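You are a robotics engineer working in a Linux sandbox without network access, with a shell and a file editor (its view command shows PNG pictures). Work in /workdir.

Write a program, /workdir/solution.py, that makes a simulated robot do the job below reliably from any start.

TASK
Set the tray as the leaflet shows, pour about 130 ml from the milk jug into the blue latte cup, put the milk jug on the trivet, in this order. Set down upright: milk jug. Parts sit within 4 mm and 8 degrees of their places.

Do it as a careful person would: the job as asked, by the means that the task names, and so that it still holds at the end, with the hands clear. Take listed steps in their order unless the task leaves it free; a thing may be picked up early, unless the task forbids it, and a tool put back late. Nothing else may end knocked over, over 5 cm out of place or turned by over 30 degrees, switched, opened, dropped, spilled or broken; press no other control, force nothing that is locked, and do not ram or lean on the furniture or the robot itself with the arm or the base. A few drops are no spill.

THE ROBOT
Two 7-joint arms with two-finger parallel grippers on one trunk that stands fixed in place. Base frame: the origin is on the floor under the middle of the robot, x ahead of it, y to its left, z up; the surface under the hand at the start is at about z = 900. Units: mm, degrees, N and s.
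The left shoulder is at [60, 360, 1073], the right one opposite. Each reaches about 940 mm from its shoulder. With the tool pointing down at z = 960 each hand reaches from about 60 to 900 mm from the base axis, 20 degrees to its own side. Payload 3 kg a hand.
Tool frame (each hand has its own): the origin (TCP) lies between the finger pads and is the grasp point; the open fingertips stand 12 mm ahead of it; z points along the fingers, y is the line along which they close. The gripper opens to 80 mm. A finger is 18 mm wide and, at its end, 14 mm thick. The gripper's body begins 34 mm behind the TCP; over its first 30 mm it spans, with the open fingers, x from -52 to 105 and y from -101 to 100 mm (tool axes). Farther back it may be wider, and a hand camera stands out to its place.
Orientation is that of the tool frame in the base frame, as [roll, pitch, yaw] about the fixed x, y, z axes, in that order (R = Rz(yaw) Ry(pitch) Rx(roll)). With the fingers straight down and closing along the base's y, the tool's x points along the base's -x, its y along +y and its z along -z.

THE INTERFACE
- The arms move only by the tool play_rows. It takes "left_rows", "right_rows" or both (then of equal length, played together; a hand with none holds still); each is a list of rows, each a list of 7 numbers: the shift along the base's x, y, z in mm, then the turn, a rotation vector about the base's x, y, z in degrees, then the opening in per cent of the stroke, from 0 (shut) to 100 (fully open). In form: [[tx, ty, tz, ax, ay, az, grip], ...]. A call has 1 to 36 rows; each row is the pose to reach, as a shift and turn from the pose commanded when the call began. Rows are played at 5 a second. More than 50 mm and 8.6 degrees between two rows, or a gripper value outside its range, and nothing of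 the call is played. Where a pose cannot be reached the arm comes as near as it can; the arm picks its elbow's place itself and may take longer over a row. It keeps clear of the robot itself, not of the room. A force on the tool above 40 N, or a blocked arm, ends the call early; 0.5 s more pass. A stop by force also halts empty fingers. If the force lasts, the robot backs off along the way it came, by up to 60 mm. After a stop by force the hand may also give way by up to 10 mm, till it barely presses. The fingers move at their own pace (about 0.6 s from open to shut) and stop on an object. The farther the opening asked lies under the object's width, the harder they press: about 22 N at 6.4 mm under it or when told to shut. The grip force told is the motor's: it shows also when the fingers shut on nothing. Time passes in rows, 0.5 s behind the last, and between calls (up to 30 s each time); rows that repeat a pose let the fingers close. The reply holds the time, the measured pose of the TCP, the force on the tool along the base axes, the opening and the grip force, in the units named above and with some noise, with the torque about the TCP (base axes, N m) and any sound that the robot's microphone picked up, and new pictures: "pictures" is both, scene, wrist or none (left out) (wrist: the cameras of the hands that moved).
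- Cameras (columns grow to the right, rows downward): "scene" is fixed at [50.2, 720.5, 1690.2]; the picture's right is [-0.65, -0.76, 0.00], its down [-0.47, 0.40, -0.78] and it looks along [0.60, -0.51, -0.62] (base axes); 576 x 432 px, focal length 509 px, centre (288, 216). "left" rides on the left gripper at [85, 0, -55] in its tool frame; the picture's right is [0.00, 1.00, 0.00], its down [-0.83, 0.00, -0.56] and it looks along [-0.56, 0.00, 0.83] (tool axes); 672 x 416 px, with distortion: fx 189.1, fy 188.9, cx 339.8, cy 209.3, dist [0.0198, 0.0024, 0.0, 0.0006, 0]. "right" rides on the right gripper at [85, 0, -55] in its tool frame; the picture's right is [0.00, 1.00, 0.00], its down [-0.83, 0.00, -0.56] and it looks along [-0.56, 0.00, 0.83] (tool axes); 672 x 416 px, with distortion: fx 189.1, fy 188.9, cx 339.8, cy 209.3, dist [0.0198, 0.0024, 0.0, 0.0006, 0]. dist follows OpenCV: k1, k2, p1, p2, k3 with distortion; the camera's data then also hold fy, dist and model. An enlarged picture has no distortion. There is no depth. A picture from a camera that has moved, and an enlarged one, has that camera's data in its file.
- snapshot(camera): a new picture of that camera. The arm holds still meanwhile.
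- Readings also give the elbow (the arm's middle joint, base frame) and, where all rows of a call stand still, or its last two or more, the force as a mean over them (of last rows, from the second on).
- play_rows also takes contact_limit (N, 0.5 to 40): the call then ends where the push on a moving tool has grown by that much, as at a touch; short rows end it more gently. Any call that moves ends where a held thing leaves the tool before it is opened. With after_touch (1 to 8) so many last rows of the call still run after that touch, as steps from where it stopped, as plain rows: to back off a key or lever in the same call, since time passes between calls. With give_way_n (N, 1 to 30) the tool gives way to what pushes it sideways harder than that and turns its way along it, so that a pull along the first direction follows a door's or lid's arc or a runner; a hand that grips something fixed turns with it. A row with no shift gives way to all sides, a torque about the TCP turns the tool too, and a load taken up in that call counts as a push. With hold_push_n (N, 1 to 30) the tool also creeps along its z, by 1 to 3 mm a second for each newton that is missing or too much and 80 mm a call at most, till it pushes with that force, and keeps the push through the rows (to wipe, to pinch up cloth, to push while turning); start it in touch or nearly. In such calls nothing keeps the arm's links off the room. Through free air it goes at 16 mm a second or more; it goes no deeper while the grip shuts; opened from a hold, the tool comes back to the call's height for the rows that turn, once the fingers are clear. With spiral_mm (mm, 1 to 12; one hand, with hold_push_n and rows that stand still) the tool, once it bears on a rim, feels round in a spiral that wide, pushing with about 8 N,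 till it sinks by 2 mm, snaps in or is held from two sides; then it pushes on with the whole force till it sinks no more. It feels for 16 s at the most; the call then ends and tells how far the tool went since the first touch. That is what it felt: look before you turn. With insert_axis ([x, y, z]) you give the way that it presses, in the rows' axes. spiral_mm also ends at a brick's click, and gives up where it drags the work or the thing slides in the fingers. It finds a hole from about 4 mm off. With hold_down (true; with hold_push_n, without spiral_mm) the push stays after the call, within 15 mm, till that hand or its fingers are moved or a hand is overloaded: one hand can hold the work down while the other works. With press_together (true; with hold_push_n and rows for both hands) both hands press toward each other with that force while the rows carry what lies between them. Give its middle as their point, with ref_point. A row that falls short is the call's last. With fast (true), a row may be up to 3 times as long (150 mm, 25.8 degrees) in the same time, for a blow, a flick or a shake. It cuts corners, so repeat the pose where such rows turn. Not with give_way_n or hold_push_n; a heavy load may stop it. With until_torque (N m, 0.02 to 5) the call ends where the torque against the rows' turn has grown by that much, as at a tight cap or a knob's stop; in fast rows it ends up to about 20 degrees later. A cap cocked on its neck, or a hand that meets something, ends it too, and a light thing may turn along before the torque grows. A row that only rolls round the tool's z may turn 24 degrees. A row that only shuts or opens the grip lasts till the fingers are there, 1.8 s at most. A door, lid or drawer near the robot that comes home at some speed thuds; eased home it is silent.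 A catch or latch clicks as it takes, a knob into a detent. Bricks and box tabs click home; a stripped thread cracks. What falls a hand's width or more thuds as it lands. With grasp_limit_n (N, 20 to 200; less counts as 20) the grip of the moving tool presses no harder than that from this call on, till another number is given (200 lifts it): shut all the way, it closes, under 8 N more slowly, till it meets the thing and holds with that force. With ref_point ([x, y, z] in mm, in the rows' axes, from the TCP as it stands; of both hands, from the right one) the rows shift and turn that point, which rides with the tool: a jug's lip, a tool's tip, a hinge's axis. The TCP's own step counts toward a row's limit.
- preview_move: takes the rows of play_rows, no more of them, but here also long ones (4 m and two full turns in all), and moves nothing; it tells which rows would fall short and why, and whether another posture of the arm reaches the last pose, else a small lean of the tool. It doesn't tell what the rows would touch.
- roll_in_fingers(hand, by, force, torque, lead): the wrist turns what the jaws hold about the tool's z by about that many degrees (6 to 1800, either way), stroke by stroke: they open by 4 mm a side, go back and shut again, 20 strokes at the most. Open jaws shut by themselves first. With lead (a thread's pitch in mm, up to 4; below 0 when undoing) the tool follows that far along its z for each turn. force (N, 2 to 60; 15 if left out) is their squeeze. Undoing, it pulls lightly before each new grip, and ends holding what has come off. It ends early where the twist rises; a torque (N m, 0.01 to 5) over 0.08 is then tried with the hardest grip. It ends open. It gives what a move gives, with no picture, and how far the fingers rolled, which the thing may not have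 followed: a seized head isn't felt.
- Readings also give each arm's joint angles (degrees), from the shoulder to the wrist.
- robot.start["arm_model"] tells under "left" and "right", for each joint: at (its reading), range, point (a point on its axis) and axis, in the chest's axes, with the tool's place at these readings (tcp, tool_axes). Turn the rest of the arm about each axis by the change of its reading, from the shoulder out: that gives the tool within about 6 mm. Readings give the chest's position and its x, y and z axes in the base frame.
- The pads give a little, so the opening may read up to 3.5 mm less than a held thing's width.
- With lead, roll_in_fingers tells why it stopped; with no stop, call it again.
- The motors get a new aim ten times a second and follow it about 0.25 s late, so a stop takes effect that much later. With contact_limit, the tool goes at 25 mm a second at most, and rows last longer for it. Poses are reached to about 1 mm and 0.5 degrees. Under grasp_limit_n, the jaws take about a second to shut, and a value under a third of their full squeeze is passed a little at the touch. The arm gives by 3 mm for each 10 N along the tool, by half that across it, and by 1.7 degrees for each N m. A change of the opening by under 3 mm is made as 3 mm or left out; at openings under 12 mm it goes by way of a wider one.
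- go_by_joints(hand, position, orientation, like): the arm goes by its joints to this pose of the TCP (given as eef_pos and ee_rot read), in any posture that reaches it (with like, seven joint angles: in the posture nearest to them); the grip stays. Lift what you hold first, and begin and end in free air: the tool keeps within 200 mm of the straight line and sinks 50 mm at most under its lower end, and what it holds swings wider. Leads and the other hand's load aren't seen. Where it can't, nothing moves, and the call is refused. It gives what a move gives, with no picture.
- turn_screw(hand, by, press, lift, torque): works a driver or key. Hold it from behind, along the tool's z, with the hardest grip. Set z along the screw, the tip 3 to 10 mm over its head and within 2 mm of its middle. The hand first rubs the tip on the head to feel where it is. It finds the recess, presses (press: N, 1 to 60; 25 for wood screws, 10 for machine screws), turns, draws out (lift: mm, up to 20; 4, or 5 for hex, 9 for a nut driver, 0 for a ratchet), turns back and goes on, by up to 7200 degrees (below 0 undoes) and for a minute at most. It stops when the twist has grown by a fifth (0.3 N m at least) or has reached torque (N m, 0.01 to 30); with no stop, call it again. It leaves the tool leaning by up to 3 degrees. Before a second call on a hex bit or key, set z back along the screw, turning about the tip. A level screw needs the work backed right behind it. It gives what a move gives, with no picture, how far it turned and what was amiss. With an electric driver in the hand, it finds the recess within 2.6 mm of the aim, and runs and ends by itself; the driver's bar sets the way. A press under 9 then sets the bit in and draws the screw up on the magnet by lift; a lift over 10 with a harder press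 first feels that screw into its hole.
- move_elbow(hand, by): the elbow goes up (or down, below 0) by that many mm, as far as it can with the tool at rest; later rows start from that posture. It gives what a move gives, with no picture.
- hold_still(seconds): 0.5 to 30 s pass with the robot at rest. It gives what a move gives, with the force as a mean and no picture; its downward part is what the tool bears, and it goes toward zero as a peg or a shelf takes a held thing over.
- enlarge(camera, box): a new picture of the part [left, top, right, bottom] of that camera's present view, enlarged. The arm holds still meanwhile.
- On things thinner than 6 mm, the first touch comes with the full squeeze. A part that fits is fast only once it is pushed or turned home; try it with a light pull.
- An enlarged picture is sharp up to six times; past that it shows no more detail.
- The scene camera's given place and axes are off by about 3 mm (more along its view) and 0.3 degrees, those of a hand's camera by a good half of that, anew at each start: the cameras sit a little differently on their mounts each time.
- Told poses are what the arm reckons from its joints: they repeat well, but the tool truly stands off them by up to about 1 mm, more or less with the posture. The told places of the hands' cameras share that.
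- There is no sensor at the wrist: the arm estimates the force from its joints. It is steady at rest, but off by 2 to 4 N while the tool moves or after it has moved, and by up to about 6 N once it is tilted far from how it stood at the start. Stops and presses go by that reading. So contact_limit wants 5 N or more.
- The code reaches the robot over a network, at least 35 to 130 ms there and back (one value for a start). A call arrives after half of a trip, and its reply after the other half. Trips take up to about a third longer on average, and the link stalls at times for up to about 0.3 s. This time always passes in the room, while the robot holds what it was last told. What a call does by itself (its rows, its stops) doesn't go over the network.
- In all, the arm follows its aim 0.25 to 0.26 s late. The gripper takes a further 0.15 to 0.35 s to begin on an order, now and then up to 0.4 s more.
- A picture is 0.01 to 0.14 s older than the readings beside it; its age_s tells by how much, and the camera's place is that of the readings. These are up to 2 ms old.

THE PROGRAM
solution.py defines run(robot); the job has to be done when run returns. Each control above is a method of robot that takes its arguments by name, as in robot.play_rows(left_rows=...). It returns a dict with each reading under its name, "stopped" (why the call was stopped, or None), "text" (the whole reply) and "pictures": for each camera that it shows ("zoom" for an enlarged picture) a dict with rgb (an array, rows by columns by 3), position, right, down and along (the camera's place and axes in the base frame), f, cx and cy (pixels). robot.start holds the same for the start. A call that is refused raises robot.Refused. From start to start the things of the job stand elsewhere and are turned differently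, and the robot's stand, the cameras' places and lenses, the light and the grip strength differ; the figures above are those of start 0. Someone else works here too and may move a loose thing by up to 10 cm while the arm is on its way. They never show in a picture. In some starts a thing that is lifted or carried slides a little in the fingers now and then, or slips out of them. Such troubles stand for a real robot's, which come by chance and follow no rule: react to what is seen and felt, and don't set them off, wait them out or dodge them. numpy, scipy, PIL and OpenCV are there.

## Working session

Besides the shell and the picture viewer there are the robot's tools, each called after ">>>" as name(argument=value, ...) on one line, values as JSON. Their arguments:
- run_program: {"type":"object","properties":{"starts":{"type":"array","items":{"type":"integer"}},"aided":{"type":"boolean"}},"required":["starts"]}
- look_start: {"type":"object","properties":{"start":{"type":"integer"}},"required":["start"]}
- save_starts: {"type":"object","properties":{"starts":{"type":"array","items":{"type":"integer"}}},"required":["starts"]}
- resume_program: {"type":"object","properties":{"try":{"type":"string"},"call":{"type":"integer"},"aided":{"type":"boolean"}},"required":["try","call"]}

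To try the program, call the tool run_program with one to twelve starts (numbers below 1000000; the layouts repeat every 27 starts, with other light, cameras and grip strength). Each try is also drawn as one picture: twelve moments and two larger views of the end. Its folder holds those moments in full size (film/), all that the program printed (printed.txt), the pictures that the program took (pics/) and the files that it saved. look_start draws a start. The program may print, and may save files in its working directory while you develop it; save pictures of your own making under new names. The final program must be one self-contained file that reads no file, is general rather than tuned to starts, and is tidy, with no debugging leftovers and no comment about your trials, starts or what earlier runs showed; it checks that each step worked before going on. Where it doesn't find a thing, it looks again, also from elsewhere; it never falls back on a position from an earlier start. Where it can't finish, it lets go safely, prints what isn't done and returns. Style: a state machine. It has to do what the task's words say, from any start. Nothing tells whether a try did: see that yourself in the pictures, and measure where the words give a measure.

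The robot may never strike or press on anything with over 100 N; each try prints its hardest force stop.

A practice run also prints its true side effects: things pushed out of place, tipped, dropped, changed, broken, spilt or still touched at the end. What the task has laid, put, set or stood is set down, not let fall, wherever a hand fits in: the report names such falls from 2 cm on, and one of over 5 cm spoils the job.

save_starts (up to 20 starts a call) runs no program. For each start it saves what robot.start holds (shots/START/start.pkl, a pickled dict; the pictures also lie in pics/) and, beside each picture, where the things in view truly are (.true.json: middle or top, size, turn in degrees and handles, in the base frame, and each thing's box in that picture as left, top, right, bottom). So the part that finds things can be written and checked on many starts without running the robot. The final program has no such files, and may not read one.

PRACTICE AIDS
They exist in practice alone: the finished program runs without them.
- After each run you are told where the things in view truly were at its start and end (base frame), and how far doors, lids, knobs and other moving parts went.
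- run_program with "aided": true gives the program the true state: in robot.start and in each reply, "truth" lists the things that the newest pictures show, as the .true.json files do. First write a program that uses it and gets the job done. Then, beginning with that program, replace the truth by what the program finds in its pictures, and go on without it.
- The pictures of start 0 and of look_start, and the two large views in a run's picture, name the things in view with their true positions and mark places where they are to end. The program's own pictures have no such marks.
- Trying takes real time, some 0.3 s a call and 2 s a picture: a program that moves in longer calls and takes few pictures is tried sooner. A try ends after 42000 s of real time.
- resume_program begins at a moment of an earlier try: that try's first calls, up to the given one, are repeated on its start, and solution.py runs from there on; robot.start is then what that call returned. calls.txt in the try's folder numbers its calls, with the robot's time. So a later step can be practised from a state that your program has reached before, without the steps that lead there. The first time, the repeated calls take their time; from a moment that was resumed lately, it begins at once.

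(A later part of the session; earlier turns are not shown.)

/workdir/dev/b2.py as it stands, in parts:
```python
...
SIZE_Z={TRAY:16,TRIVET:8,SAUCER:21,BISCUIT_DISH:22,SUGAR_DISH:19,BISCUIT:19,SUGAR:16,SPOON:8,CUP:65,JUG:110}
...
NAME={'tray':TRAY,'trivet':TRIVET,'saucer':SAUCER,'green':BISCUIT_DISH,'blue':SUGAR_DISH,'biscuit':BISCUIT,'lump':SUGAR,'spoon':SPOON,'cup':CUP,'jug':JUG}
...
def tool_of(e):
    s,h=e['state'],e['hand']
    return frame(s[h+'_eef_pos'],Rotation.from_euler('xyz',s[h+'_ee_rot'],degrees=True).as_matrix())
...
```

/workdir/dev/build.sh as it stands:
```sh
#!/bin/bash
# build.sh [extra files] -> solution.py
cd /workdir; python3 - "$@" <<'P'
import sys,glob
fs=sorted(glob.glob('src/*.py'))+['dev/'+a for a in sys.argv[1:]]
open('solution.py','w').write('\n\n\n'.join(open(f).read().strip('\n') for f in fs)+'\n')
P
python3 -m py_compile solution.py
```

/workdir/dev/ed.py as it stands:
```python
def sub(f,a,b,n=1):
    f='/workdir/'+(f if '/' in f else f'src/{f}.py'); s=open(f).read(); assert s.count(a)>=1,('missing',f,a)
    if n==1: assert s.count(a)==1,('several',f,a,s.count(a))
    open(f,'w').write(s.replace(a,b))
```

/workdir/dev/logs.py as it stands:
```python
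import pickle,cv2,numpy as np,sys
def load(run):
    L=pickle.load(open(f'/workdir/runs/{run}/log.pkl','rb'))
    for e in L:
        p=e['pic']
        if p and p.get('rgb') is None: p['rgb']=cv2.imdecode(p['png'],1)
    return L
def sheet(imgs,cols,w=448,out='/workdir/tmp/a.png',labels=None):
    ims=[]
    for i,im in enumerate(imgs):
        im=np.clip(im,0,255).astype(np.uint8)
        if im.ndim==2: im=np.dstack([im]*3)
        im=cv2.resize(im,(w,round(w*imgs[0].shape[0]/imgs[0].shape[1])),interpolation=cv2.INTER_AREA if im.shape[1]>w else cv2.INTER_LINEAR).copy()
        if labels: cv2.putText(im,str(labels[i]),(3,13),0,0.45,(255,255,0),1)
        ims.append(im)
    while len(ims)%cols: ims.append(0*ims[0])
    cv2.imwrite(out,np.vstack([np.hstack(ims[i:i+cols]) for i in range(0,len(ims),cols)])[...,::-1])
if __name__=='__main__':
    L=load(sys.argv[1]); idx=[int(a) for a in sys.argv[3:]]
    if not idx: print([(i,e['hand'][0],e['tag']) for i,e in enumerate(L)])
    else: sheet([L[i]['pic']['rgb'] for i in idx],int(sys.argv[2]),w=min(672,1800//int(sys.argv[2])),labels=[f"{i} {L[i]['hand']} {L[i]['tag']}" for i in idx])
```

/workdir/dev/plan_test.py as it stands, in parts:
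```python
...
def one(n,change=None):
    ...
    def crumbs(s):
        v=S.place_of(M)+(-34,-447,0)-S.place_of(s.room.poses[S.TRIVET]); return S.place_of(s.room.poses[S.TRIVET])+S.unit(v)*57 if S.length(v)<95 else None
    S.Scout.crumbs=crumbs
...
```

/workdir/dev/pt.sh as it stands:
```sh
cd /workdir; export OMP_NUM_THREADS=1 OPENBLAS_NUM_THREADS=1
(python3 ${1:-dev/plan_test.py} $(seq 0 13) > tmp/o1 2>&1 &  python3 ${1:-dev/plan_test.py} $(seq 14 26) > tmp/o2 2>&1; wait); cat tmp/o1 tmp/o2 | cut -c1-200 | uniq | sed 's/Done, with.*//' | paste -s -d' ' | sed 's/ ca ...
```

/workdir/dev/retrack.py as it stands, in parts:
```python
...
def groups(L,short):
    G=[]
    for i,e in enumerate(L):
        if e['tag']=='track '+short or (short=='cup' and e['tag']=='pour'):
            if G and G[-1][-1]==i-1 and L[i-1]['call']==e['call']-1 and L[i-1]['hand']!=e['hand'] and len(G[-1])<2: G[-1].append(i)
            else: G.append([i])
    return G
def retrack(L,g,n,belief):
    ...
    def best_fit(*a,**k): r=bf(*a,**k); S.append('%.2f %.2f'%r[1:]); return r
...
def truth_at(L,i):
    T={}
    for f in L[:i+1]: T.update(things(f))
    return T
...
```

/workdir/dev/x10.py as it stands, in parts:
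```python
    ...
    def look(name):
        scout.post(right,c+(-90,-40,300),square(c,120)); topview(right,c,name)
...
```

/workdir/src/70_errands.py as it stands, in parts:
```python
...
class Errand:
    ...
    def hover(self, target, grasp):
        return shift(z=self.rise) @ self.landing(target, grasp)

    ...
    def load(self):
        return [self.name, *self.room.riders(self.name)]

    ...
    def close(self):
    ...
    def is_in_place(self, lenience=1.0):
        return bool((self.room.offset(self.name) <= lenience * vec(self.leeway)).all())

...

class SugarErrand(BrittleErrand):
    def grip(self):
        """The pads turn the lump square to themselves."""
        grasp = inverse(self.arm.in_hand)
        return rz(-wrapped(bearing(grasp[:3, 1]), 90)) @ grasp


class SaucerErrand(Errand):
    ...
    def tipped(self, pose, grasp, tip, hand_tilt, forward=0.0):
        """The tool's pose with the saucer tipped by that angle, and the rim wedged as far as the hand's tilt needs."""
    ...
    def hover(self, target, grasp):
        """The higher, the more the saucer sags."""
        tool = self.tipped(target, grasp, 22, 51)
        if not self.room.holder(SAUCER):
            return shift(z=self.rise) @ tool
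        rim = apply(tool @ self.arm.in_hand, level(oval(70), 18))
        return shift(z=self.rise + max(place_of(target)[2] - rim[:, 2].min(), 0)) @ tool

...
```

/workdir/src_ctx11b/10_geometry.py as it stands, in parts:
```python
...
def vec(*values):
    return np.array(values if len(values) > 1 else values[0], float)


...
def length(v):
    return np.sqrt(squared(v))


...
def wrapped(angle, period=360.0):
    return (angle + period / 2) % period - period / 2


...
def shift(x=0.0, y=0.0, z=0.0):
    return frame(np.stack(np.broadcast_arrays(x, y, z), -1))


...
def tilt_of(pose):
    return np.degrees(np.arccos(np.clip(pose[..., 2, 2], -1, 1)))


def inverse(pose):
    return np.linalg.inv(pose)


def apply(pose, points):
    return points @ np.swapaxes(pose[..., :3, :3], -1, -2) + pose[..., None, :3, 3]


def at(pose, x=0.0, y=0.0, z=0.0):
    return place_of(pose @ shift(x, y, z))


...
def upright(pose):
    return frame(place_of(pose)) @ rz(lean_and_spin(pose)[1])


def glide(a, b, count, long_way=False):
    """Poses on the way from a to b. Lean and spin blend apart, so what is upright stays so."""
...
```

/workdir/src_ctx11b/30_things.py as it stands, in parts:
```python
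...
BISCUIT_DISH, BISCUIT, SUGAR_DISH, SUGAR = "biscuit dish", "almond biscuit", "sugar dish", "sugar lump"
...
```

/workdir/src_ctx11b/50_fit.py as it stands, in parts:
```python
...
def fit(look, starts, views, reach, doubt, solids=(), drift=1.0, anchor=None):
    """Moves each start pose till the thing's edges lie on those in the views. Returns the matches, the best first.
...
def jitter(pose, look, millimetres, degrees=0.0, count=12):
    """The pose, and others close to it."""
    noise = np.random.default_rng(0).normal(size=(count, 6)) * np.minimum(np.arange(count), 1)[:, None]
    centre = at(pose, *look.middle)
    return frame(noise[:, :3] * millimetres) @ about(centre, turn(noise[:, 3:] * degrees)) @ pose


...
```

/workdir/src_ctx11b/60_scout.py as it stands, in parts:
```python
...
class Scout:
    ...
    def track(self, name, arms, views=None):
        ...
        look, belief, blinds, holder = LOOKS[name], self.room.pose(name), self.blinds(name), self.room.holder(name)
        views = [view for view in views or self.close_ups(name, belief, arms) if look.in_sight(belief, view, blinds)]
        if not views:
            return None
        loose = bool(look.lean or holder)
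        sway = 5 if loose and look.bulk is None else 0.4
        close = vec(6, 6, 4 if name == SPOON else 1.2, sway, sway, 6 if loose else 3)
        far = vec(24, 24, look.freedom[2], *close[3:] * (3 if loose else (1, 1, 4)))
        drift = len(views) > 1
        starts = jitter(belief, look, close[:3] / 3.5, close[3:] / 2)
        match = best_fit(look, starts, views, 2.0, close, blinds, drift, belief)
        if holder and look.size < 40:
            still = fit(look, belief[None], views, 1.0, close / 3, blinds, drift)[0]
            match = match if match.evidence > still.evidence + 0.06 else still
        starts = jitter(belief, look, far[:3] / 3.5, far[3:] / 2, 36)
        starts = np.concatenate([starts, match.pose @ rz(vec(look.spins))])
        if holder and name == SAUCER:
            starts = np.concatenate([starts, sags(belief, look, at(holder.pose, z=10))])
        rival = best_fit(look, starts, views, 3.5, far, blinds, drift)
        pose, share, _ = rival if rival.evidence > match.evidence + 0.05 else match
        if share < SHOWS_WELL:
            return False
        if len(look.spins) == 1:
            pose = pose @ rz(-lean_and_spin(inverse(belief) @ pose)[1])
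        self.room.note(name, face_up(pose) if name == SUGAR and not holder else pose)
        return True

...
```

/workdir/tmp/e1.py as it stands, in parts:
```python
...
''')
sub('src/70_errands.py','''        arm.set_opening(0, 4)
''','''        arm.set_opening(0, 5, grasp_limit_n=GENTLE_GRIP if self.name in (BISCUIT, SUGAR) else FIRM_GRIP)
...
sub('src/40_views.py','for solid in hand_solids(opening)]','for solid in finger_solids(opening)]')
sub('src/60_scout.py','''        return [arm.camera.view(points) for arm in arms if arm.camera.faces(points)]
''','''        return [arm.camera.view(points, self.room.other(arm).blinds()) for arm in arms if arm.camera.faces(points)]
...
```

```bash
cd /workdir/dev && python3 - <<'P'
from ed import sub
sub('60_scout','''        drift = len(views) > 1
        starts = jitter(belief, look, close[:3] / 3.5, close[3:] / 2)''','''        drift, is_half_hidden = len(views) > 1, holder and look.size < 40

        def better(old, new, lead):
            """Between the fingers, more edges in sight don't make up for poorer ones."""
            is_poorer = is_half_hidden and new.share < old.share - 0.02
            return new if new.evidence > old.evidence + lead and not is_poorer else old

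        starts = jitter(belief, look, close[:3] / 3.5, close[3:] / 2)''')
sub('60_scout','''        if holder and look.size < 40:
            still = fit(look, belief[None], views, 1.0, close / 3, blinds, drift)[0]
            match = match if match.evidence > still.evidence + 0.06 else still
''','''        if is_half_hidden:
            match = better(fit(look, belief[None], views, 1.0, close / 3, blinds, drift)[0], match, 0.06)
''')
sub('60_scout','''        rival = best_fit(look, starts, views, 3.5, far, blinds, drift)
        pose, share, _ = rival if rival.evidence > match.evidence + 0.05 else match
''','''        pose, share, _ = better(match, best_fit(look, starts, views, 3.5, far, blinds, drift), 0.05)
''')
P
cat > /workdir/tmp/rh.py <<'P'
import sys; sys.path.insert(0,'/workdir/dev')
from retrack import *
np.set_printoptions(precision=1)
for run in sys.argv[1:]:
    L=load(run)
    for short in ('lump','biscuit','green','blue'):
        n=NAME[short]; out=[]
        for g in groups(L,short):
            if n not in L[g[0]]['held']: continue
            t=truth_at(L,g[-1])[n]; B=L[g[0]]['beliefs'][n]
            r,P,S=retrack(L,g,n,B)
            e=lambda P: length(at(P,0,0,SIZE_Z[n]/2)-vec(t['centre']))
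            tt=t['tilt'] if n!=SUGAR else abs(wrapped(t['tilt'],90))
            out.append(f"#{g[-1]} {'' if r else r} {e(B):.1f}>{e(P):.1f} t{tilt_of(B):.0f}>{tilt_of(P):.0f}/{tt:.0f}")
        print(run[-2:],short,' | '.join(out),flush=True)
P
cd /workdir; export OMP_NUM_THREADS=1 OPENBLAS_NUM_THREADS=1; (python3 tmp/rh.py 033_start{38,39,40,41} > tmp/o1 2>&1 & python3 tmp/rh.py 033_start{42,47,48,49} > tmp/o2 2>&1; wait); cat tmp/o1 tmp/o2 | cut -c1-200
```

```text
38 lump #98  0.9>1.4 t1>1/1 | #101  1.8>2.0 t0>1/1
38 biscuit #81  0.8>0.8 t23>23/25 | #84  0.6>0.5 t0>0/3
38 green #73  1.1>1.4 t1>1/1 | #75  1.2>1.1 t0>0/1
38 blue #90  0.6>0.5 t28>28/27 | #92  0.6>0.4 t0>1/1
39 lump #97  2.3>2.4 t1>1/0 | #100  1.8>0.8 t0>3/4
39 biscuit #75  2.4>1.6 t0>0/1 | #78  1.1>1.3 t0>0/1
39 green #67  1.1>0.7 t0>1/0 | #69  0.6>1.6 t0>0/1
39 blue #89  1.3>1.2 t0>1/0 | #91  1.1>0.8 t0>0/1
40 lump #95  1.0>1.6 t0>1/0 | #98  1.6>1.5 t0>0/2
40 biscuit #78  0.7>0.6 t0>0/0 | #81  0.9>0.5 t0>0/0
40 green #70  1.8>1.5 t24>24/25 | #72  1.4>0.9 t1>1/1
40 blue #87  1.6>1.6 t1>1/1 | #89  1.4>1.3 t0>0/1
41 lump #91  1.0>3.2 t0>4/0 | #94  3.0>1.6 t0>5/3
41 biscuit #74  2.3>2.3 t0>1/0 | #77  3.6>3.0 t0>0/2
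41 green #66  2.2>2.0 t0>1/0 | #68  3.1>2.8 t0>1/1
41 blue #83  1.1>1.4 t37>37/38 | #85  2.4>2.4 t0>0/1
42 lump #91  1.2>1.3 t0>1/1 | #94  4.3>4.4 t0>0/5
42 biscuit #74  1.1>1.4 t1>1/1 | #77  1.6>1.4 t0>0/0
42 green #66  0.4>0.3 t20>20/22 | #68  1.1>1.0 t0>0/2
42 blue #83  0.4>0.6 t1>2/0 | #85  0.7>0.8 t0>0/1
47 lump #100  0.7>0.8 t0>1/0 | #103  1.1>1.0 t0>0/1
47 biscuit #83  0.7>0.6 t26>26/28 | #86  0.7>1.0 t0>0/2
47 green #75  1.1>0.9 t1>1/1 | #77  1.3>1.4 t0>1/1
47 blue #92  0.3>0.8 t0>1/0 | #94  0.6>0.5 t0>0/1
48 lump #96  2.0>2.0 t0>36/0 | #99  1.1>1.5 t0>0/36 | #109  1.3>1.4 t1>1/1 | #112  1.3>1.7 t0>1/1
48 biscuit #79  0.4>0.6 t38>38/39 | #82  1.2>1.0 t0>0/9
48 green #71  1.0>1.0 t1>1/0 | #73  1.4>1.7 t0>0/1
48 blue #88  1.1>1.1 t42>42/44 | #90  0.4>0.5 t0>0/1
49 lump #89  1.7>2.7 t0>0/0 | #92  3.5>2.9 t0>1/0 | #95  2.3>2.1 t0>0/23
49 biscuit #72  0.8>0.4 t0>0/0 | #75  4.0>0.5 t0>0/1
49 green #64  0.8>0.9 t1>2/1 | #66  1.2>1.1 t0>1/1
49 blue #81  1.8>1.6 t0>1/0 | #83  1.5>1.1 t0>1/1
```

```bash
cd /workdir/dev && python3 - <<'P'
from ed import sub
sub('60_scout','''        sway = 5 if loose and look.bulk is None else 0.4
''','''        sway = 0.4 if not loose or look.bulk is not None else 1.0 if holder and name == SUGAR else 5.0
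''')
P
cd /workdir; sed -i "s/for short in ('lump','biscuit','green','blue')/for short in ('lump',)/" tmp/rh.py; export OMP_NUM_THREADS=1 OPENBLAS_NUM_THREADS=1; (python3 tmp/rh.py 033_start{38,39,40,41} > tmp/o1 2>&1 & python3 tmp/rh.py 033_start{42,47,48,49} > tmp/o2 2>&1; wait); cat tmp/o1 tmp/o2 | cut -c1-200; grep -h -E "track lump|placed lump" runs/033_start{41,42,49}/dev.txt | cut -c1-150
```

```text
38 lump #98  0.9>1.5 t1>1/1 | #101  1.8>2.0 t0>0/1
39 lump #97  2.3>2.5 t1>1/0 | #100  1.8>2.3 t0>0/4
40 lump #95  1.0>1.9 t0>4/0 | #98  1.6>1.5 t0>0/2
41 lump #91  1.0>2.6 t0>3/0 | #94  3.0>1.6 t0>5/3
42 lump #91  1.2>4.0 t0>5/1 | #94  4.3>4.4 t0>0/5
47 lump #100  0.7>0.8 t0>0/0 | #103  1.1>1.0 t0>0/1
48 lump #96  2.0>2.4 t0>2/0 | #99  1.1>1.5 t0>0/36 | #109  1.3>1.5 t1>0/1 | #112  1.3>1.7 t0>0/1
49 lump #89  1.7>2.7 t0>0/0 | #92  3.5>2.9 t0>0/0 | #95  2.3>2.1 t0>0/23
170  265.6   #88 track lump l True 0.65/0.31/0.71/0.36 moved 2.4 err [ 0.2 -0.1 -0.2] tilt 3.4/0 yaw -0.6 
172  267.7   #89 track lump l True 0.81/0.53/0.82/0.54 moved 1.0 err [-0.   0.4 -0.9] tilt 1.6/0 yaw -0.5 
175  270.0   #90 track lump l True 0.78/0.50/0.80/0.52 moved 1.2 err [ 1.  -0.2 -0.9] tilt 1.9/0 yaw -1.1 
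180  276.0   #91 track lump l True 0.78/0.23/0.80/0.25 moved 2.6 err [ 2.3 -0.7 -2. ] tilt 3.7/0 yaw -0.9 held o=15.5
184  279.6   #94 track lump l True 0.84/0.24/0.86/0.26 moved 2.0 err [ 1.3  0.1 -0.9] tilt 5.3/3 yaw 0.6 held o=15.5
191  288.7   #96 track lump l True 0.79/0.51/0.80/0.52 moved 0.4 err [-0.3 -0.  -0.6] tilt 2.8/0 yaw -0.6 
191  288.7   placed lump True [0.2 0.3 1.4 2.8] TRUE [0.  0.  0.5] yaw -1.0 tilt 0
275  419.5   #137 track lump lr True 0.79/0.51/0.79/0.51 moved 0.8 err [-2.   2.8  0. ] tilt 1.2/0 yaw 0.6 
279  419.5   placed lump True [0.8 0.4 0.5 1.2] TRUE [0.  0.  0.5] yaw -1.0 tilt 0
399  584.7   #198 track lump lr True 0.78/0.50/0.78/0.50 moved 0.2 err [-1.3  2.4 -0.2] tilt 1.4/0 yaw 0.5 
409  607.6   placed lump True [0.6 0.3 0.5 1.4] TRUE [0.  0.  0.5] yaw -1.0 tilt 0
164  243.2   #88 track lump r True 0.78/0.22/0.78/0.22 moved 1.2 err [ 0.6 -0.1 -0.6] tilt 2.5/0 yaw 0.6 
166  245.2   #89 track lump r True 0.82/0.54/0.82/0.54 moved 0.5 err [ 0.6  0.5 -0.4] tilt 2.8/0 yaw 0.2 
169  247.5   #90 track lump r True 0.83/0.55/0.83/0.55 moved 0.7 err [ 0.1  0.7 -0.3] tilt 1.9/0 yaw -0.1 
174  253.1   #91 track lump r True 0.83/0.25/0.72/0.31 moved 4.7 err [-2.1  2.   2.9] tilt 5.2/1 yaw 4.3 held o=15.4
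178  256.9   #94 track lump r True 0.67/0.27/0.67/0.27 moved 0.3 err [-2.9  0.8  3.2] tilt 0.3/5 yaw 4.0 held o=15.4
185  265.8   #96 track lump r True 0.81/0.53/0.81/0.53 moved 2.8 err [-1.   0.3  0.7] tilt 2.4/0 yaw -1.0 
185  265.8   placed lump True [2.5 0.  0.2 2.4] TRUE [1.  3.  0.5] yaw 1.0 tilt 0
260  377.4   #134 track lump lr True 0.78/0.50/0.78/0.50 moved 0.6 err [ 1.3 -0.1 -0.5] tilt 1.1/0 yaw 0.8 
264  377.4   placed lump True [3.5 0.5 1.9 1.1] TRUE [1.  3.  0.5] yaw 1.0 tilt 0
370  520.7   #187 track lump lr True 0.78/0.50/0.79/0.51 moved 0.1 err [ 1.1  0.6 -0.6] tilt 1.1/0 yaw 0.8 
380  542.6   placed lump True [3.1 0.6 1.9 1.1] TRUE [1.  3.  0.5] yaw 1.0 tilt 0
169  257.5   #86 track lump l True 0.67/0.39/0.75/0.47 moved 6.3 err [ 2.  -3.6 -2.5] tilt 2.7/0 yaw -1.0 
171  259.6   #87 track lump l True 0.81/0.53/0.82/0.54 moved 2.5 err [ 1.3 -1.3 -2. ] tilt 2.0/0 yaw 0.0 
174  261.9   #88 track lump l True 0.79/0.51/0.79/0.51 moved 0.9 err [ 1.1 -1.3 -1. ] tilt 2.9/0 yaw -0.4 
179  268.0   #89 track lump l True 0.81/0.25/0.82/0.25 moved 1.6 err [ 1.8 -1.4 -1.4] tilt 0.4/0 yaw 0.1 held o=15.4
183  271.1   #92 track lump l True 0.85/0.28/0.72/0.34 moved 3.1 err [-0.8 -0.2  1.2] tilt 22.4/0 yaw 0.8 held o=15.4
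187  277.1   #95 track lump l True 0.71/0.32/0.70/0.32 moved 0.5 err [-1.  -0.1  1.8] tilt 0.3/23 yaw 0.9 held o=15.4
193  285.4   #97 track lump l True 0.83/0.55/0.83/0.55 moved 2.6 err [ 0.7 -0.  -0.1] tilt 0.4/0 yaw 0.4 
193  285.4   placed lump True [2.6 0.  1.5 0.4] TRUE [ 2.  -3.   0.5] yaw -2.0 tilt 0
278  412.8   #138 track lump lr True 0.78/0.50/0.79/0.51 moved 0.5 err [-0.1  0.7  0.6] tilt 1.1/0 yaw 1.2 
282  412.8   placed lump True [2.5 0.5 0.6 1.1] TRUE [ 2.  -3.   0.5] yaw -2.0 tilt 0
391  556.7   #193 track lump lr True 0.79/0.51/0.79/0.51 moved 0.2 err [-0.5  1.   1.7] tilt 1.3/0 yaw 1.5 
401  578.2   placed lump True [2.5 0.9 0.3 1.3] TRUE [ 2.  -3.   0.5] yaw -2.0 tilt 0
```

```bash
cd /workdir; export OMP_NUM_THREADS=1 OPENBLAS_NUM_THREADS=1; cat > tmp/rh2.py <<'P'
import sys; sys.path.insert(0,'/workdir/dev')
import b2
from retrack import *
np.set_printoptions(precision=1)
F=b2.fit; rec=[]
def f2(*a,**k):
    r=F(*a,**k); rec.append(r[0]); return r
b2.fit=f2
for run in sys.argv[1:]:
    L=load(run)
    for short in ('lump',):
        n=NAME[short]
        for g in groups(L,short):
            if n not in L[g[0]]['held']: continue
            t=truth_at(L,g[-1])[n]; B=L[g[0]]['beliefs'][n]; rec.clear()
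            r,P,S=retrack(L,g,n,B); T=tool_of(L[g[0]])
            loc=lambda P: at(inverse(T)@P,0,0,8)
            print(run[-2:],g,'true',apply(inverse(T),vec(t['centre'])[None])[0],'bel',loc(B),*[f"{k} {loc(rec[i].pose)} {rec[i].share:.2f}/{rec[i].evidence:.2f}" for k,i in (('still',2),('close',1),('far',4))],flush=True)
P
(python3 tmp/rh2.py 033_start{38,39,40,41} > tmp/o1 2>&1 & python3 tmp/rh2.py 033_start{42,47,48,49} > tmp/o2 2>&1; wait); cat tmp/o1 tmp/o2 | cut -c1-200
```

```text
38 [98] true [ 0.4  0.2 13.5] bel [-0.3  0.5 13.9] still [-0.9 -0.2 13.9] 0.77/0.24 close [-1.3 -0.2 14.2] 0.81/0.26 far [-1.6 -0.2 14.6] 0.86/0.28
38 [101] true [ 0.7  0.6 13.8] bel [-0.9 -0.2 13.9] still [-1.2 -0.  14. ] 0.78/0.23 close [-1.3  0.  14.1] 0.80/0.25 far [-1.5  0.1 14.3] 0.82/0.24
39 [97] true [ 2.1  0.2 12. ] bel [ 0.3  0.5 13.3] still [ 0.   0.3 13.3] 0.64/0.17 close [ 0.2  0.2 13. ] 0.68/0.18 far [ 0.6  0.1 12.8] 0.74/0.22
39 [100] true [ 1.9 -0.  12. ] bel [ 2.9  0.1 10.4] still [ 3.7  0.5 10.5] 0.62/0.24 close [ 2.6  0.6 11.2] 0.69/0.28 far [-0.3  1.1 13.3] 0.73/0.25
40 [95] true [ 0.5  0.3 11.9] bel [ 0.   0.1 12.8] still [-0.8  0.  12.8] 0.74/0.20 close [-1.1  0.  13. ] 0.79/0.22 far [-1.   0.1 13. ] 0.88/0.27
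40 [98] true [ 0.6 -0.6 12.1] bel [-0.7  0.  12.8] still [-0.5 -0.  12.8] 0.83/0.23 close [-0.8 -0.  13.1] 0.84/0.24 far [-1.1 -0.  13.3] 0.88/0.27
41 [91] true [ 0.  -0.4 12.6] bel [-0.5  0.  13.3] still [-1.   0.2 13.4] 0.70/0.18 close [-1.5  0.2 13.7] 0.75/0.20 far [-1.9  0.3 14.1] 0.80/0.23
41 [94] true [ 0.1  0.  12.9] bel [-2.3  0.2 14.6] still [-2.2 -0.  14.6] 0.69/0.19 close [-2.  -0.1 14.4] 0.69/0.19 far [-1.3  0.1 13.7] 0.87/0.27
42 [91] true [-0.2  0.4 12.7] bel [-0.   1.1 13.7] still [-1.1  0.3 13.7] 0.72/0.21 close [-1.2  0.2 13.7] 0.77/0.23 far [2.6 0.4 9.9] 0.73/0.32
42 [94] true [ 0.1 -0.2 13. ] bel [2.7 0.4 9.7] still [3.1 0.3 9.8] 0.63/0.24 close [ 2.8  0.3 10.1] 0.65/0.25 far [ 2.4  0.3 10.4] 0.67/0.28
47 [100] true [ 0.2 -0.4 13.3] bel [ 0.1  0.2 13.4] still [-0.5 -0.1 13.5] 0.74/0.22 close [-0.9 -0.  13.9] 0.76/0.23 far [-1.4 -0.1 14.3] 0.84/0.27
47 [103] true [ 0.6  0.4 13.3] bel [-0.4 -0.1 13.5] still [-0.2 -0.2 13.6] 0.74/0.22 close [-0.7 -0.1 14. ] 0.75/0.23 far [-1.2 -0.3 14.4] 0.80/0.25
48 [96] true [ 1.4  0.8 12.5] bel [-0.2  0.2 13.5] still [-1.1 -0.2 13.5] 0.61/0.15 close [-1.3 -0.2 13.6] 0.67/0.17 far [ 1.9 -0.  10.4] 0.61/0.23
48 [99] true [ 1.6  0.6 13.5] bel [ 1.3 -0.2 14.2] still [ 1.6 -0.4 14.5] 0.62/0.25 close [ 1.5 -0.5 14.6] 0.61/0.24 far [ 0.9 -0.4 15.3] 0.63/0.26
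48 [109] true [ 1.1 -0.3 16.2] bel [-0.1  0.3 16.3] still [-0.3  0.2 16.3] 0.74/0.23 close [-0.4  0.2 16.4] 0.76/0.24 far [-0.4  0.3 16.6] 0.80/0.26
48 [112] true [ 0.9 -0.  15.7] bel [-0.2  0.2 16.3] still [-0.7 -0.1 16.3] 0.77/0.25 close [-0.5 -0.1 16.1] 0.78/0.25 far [-0.2 -0.1 15.9] 0.80/0.27
49 [89] true [ 0.8 -0.1 12.3] bel [ 0.1 -0.3 13.8] still [-1.4 -0.3 13.7] 0.80/0.23 close [-1.2 -0.3 13.6] 0.81/0.24 far [-0.8 -0.5 13.2] 0.83/0.26
49 [92] true [ 1.9 -0.5 12.7] bel [-1.4 -0.3 13.7] still [-0.9 -0.7 13.7] 0.78/0.25 close [-0.5 -0.7 13.4] 0.82/0.26 far [ 0.4 -0.7 12.8] 0.82/0.27
49 [95] true [ 1.  -0.  12.8] bel [ 2.7 -0.6 11.5] still [ 2.6 -0.2 11.5] 0.70/0.32 close [ 2.5 -0.2 11.5] 0.71/0.32 far [ 2.7 -0.1 11.4] 0.71/0.33
```

```bash
cd /workdir/dev && python3 - <<'P'
from ed import sub
sub('60_scout','''            """Between the fingers, more edges in sight don't make up for poorer ones."""
            is_poorer = is_half_hidden and new.share < old.share - 0.02
            return new if new.evidence > old.evidence + lead and not is_poorer else old
''','''            """The pads' own edges mislead: between them, edges have to fit better and not just be more."""
            fits_better = new.share > old.share + 0.04 or not is_half_hidden
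            return new if fits_better and new.evidence > old.evidence + lead else old
''')
sub('70_errands','''class SugarErrand(BrittleErrand):
''','''class SugarErrand(BrittleErrand):
    leeway = (2.4, 3.5, 4.5, 6.0)

''')
P
cd /workdir; sed -i "s/for short in ('lump',)/for short in ('lump','biscuit','green','blue')/" tmp/rh.py; export OMP_NUM_THREADS=1 OPENBLAS_NUM_THREADS=1; (python3 tmp/rh.py 033_start{38,39,40,41} > tmp/o1 2>&1 & python3 tmp/rh.py 033_start{42,47,48,49} > tmp/o2 2>&1; wait); cat tmp/o1 tmp/o2 | cut -c1-200 | sort -k2,2; grep -h "placed" runs/03[03]_start*/dev.txt | sed 's/\[ */[/g' | awk '{print $4,$5,$6,$7,$8,$9,$11,$12,$13,$14,$15,$16,$17}' | sort | awk '{k=$1; v=substr($3,2)+0; if (v>2.4 && k!="jug") print}'
```

```text
38 biscuit #81  0.8>0.8 t23>23/25 | #84  0.6>0.5 t0>0/3
39 biscuit #75  2.4>1.6 t0>0/1 | #78  1.1>1.3 t0>0/1
40 biscuit #78  0.7>0.6 t0>0/0 | #81  0.9>0.5 t0>0/0
41 biscuit #74  2.3>2.3 t0>1/0 | #77  3.6>3.0 t0>0/2
42 biscuit #74  1.1>1.4 t1>1/1 | #77  1.6>1.4 t0>0/0
47 biscuit #83  0.7>0.6 t26>26/28 | #86  0.7>1.0 t0>0/2
48 biscuit #79  0.4>0.6 t38>38/39 | #82  1.2>1.0 t0>0/9
49 biscuit #72  0.8>0.4 t0>0/0 | #75  4.0>0.5 t0>0/1
38 blue #90  0.6>0.5 t28>28/27 | #92  0.6>0.4 t0>1/1
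39 blue #89  1.3>1.2 t0>1/0 | #91  1.1>0.8 t0>0/1
40 blue #87  1.6>1.6 t1>1/1 | #89  1.4>1.3 t0>0/1
41 blue #83  1.1>1.4 t37>37/38 | #85  2.4>2.4 t0>0/1
42 blue #83  0.4>0.6 t1>2/0 | #85  0.7>0.8 t0>0/1
47 blue #92  0.3>0.8 t0>1/0 | #94  0.6>0.5 t0>0/1
48 blue #88  1.1>1.1 t42>42/44 | #90  0.4>0.5 t0>0/1
49 blue #81  1.8>1.6 t0>1/0 | #83  1.5>1.1 t0>1/1
38 green #73  1.1>1.4 t1>1/1 | #75  1.2>1.1 t0>0/1
39 green #67  1.1>0.7 t0>1/0 | #69  0.6>1.6 t0>0/1
40 green #70  1.8>1.5 t24>24/25 | #72  1.4>0.9 t1>1/1
41 green #66  2.2>2.0 t0>1/0 | #68  3.1>2.8 t0>1/1
42 green #66  0.4>0.3 t20>20/22 | #68  1.1>1.0 t0>0/2
47 green #75  1.1>0.9 t1>1/1 | #77  1.3>1.4 t0>1/1
48 green #71  1.0>1.0 t1>1/0 | #73  1.4>1.7 t0>0/1
49 green #64  0.8>0.9 t1>2/1 | #66  1.2>1.1 t0>1/1
38 lump #98  0.9>1.5 t1>1/1 | #101  1.8>2.0 t0>0/1
39 lump #97  2.3>2.5 t1>1/0 | #100  1.8>2.3 t0>0/4
40 lump #95  1.0>1.9 t0>4/0 | #98  1.6>1.5 t0>0/2
41 lump #91  1.0>2.6 t0>3/0 | #94  3.0>1.6 t0>5/3
42 lump #91  1.2>1.3 t0>0/1 | #94  4.3>4.4 t0>0/5
47 lump #100  0.7>0.8 t0>0/0 | #103  1.1>1.0 t0>0/1
48 lump #96  2.0>2.9 t0>0/0 | #99  1.1>1.5 t0>0/36 | #109  1.3>1.5 t1>0/1 | #112  1.3>1.7 t0>0/1
49 lump #89  1.7>2.7 t0>0/0 | #92  3.5>2.9 t0>0/0 | #95  2.3>2.1 t0>0/23
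biscuit True [2.5 0.2 0. 0. TRUE [-1. -1. 0.5] yaw 0.0 tilt
cup False [3.6 0.6 0.1 0.1] [-1.5 0.2 0. ] yaw 0.0 tilt
cup True [2.7 1.2 1.9 0.2] [0.5 -2.2 0. ] yaw 2.0 tilt
cup True [2.9 0.8 0. 0.2] [0.5 -2.2 0. ] yaw 2.0 tilt
lump False [3.3 0. 3. 0.6] [-3. 0. 0.5] yaw 2.0 tilt 0
lump False [3.3 0.5 0.3 0.7] [-1.2 -2.9 0.5] yaw -1.0 tilt 0
lump False [3.5 0.1 1.8 0.1] [-3. 0. 0.5] yaw 2.0 tilt 0
lump False [3.6 0.1 0.6 1.2] [-1.2 -2.9 0.5] yaw -1.0 tilt 0
lump True [2.5 0. 0.2 2.4] [1. 3. 0.5] yaw 1.0 tilt 0
lump True [2.5 0.3 0.9 1.4] [2. 1. 0.5] yaw -0.0 tilt 0
lump True [2.5 0.5 0.6 1.1] [2. -3. 0.5] yaw -2.0 tilt 0
lump True [2.5 0.5 0.6 1.4] [2. 1. 0.5] yaw -0.0 tilt 0
lump True [2.5 0.9 0.3 1.3] [2. -3. 0.5] yaw -2.0 tilt 0
lump True [2.6 0. 1.5 0.4] [2. -3. 0.5] yaw -2.0 tilt 0
lump True [3.1 0.6 1.9 1.1] [1. 3. 0.5] yaw 1.0 tilt 0
lump True [3.5 0.5 1.9 1.1] [1. 3. 0.5] yaw 1.0 tilt 0
saucer False [2.8 1.3 0. 5.5] [5. -0.7 3.5] yaw 0.0 tilt 7
saucer False [3.4 3. 0. 6.1] [5. -0.7 3.5] yaw 0.0 tilt 7
spoon True [2.6 0.5 2.3 0.2] [2. -1. 0.] yaw 2.0 tilt 0
spoon True [2.6 1.9 2.4 0.3] [2. -1. 0.] yaw 2.0 tilt 0
```

```bash
cd /workdir/dev && python3 - <<'P'
from ed import sub
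sub('70_errands','leeway = (2.4, 3.5, 4.5, 6.0)','leeway = (2.3, 3.5, 4.5, 6.0)')
sub('90_service','is_in_place(2.0)','is_in_place(1.5)')
sub('70_errands','''        path = [self.tipped(pose, grasp, *step) for step in ((7, 33), (14, 40), (22, 46))]
        return path + [self.hover(pose, grasp)]
''','''        """A saucer that leans on something loses that lean as it is tipped."""
        poses = glide(pose, shift(z=30 * np.sin(np.radians(tilt_of(pose)))) @ upright(pose), 3)
        path = [self.tipped(each, grasp, *step) for each, step in zip(poses, ((7, 33), (14, 40), (22, 46)))]
        return path + [self.hover(poses[-1], grasp)]
''')
sub('70_errands','''        tool = self.tipped(target, grasp, 22, 51)''','''        tool = self.tipped(upright(target), grasp, 22, 51)''')
P
cd /workdir; bash dev/build.sh; sed -i 's/if S.length(v)<95/if S.length(v)<88/' dev/plan_test.py; timeout 575 bash dev/pt.sh
```

```text
0 r26 r0 r2 r0 r0 r0 r26 r0 r88 hd -20.0 strain 0.3
1 r26 r0 r0 l0 l0 l0 l26 l0 r88 hd -10.0 strain 0.3
2 r26 r0 r1 r0 l0 r0 r37 r0 r88 hd 0.0 strain 0.2
3 r0 r26 r27 r3 r30 l0 l0 r26 r0 r88 hd -5.0 strain 0.2
4 r15 r26 r0 r0 r0 r0 l0 r26 r0 r88 hd -10.0 strain 0.1
5 l26 [r post True 230] r12 l12 r31 l0 l0 l26 l0 r88 hd -15.0 strain 0.4
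6 r26 l0 r0 r28 r0 r0 r37 r0 r88 hd -15.0 strain 0.2
7 r0 r26 r0 r6 r0 r0 r0 r26 r0 r88 hd -20.0 strain 0.3
8 r26 r0 r0 r0 r15 r0 l26 l0 r88 hd -15.0 strain 0.2
9 r15 r26 r0 r0 r0 r0 r0 r26 r0 r88 hd -15.0 strain 0.2
10 r30 r26 r4 r0 r36 r0 l0 l26 l0 r88 hd -15.0 strain 0.2
11 r0 r26 r0 r1 r9 r0 l0 r37 r0 r88 hd -10.0 strain 0.2
12 r30 r26 r0 r0 r0 l0 l0 l16 l0 r88 hd -15.0 strain 0.3
13 l30 r14 r9 r0 r0 l0 r0 l26 r0 r88 hd -10.0 strain 0.3
14 l42 l26 [r post True 251] r12 r12 r5 l0 l0 l26 l0 r88 hd -10.0 strain 0.6
15 r26 r22 r12 r0 r0 r0 r26 r0 r88 hd -15.0 strain 0.2
16 l30 l26 [r post True 255] r8 l12 l0 l12 r0 l26 l0 r88 hd -15.0 strain 1.0
17 r26 r0 l6 r0 r0 l0 l26 l0 r88 hd -15.0 strain 0.5
18 r30 r26 r0 r0 l0 r0 l0 l37 [r post True 230] r0 r88 hd -10.0 strain 0.3
19 r0 r26 r0 r0 l0 r16 l0 r37 r0 r88 hd -10.0 strain 0.2
20 r30 r26 r0 r5 r0 r0 l0 l26 l0 r88 hd -15.0 strain 0.1
21 r15 r26 r0 r2 r44 l0 l0 l26 r0 r88 hd -10.0 strain 0.5
22 r0 r26 l0 r0 r0 l0 l0 r37 r0 r88 hd -10.0 strain 0.3
23 r42 r26 r0 r0 r0 r0 l0 l26 l0 r88 hd -15.0 strain 0.8
24 r26 r0 r0 r0 l0 l0 r26 r0 r88 hd -10.0 strain 0.6
25 r30 r26 r19 r0 r0 r0 l0 l26 r0 r88 hd -10.0 strain 0.4
26 r42 r26 r0 r0 l40 l0 l0 l37 l0 r88 hd -15.0 strain 0.7
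```

```bash
cd /workdir; cp -r src src_ctx12a; bash dev/build.sh y0.py; df -h /workdir | tail -1; du -sh runs
```

```text
/dev/vda        252G  4.4G   77G   6% /
2.8G	runs
```

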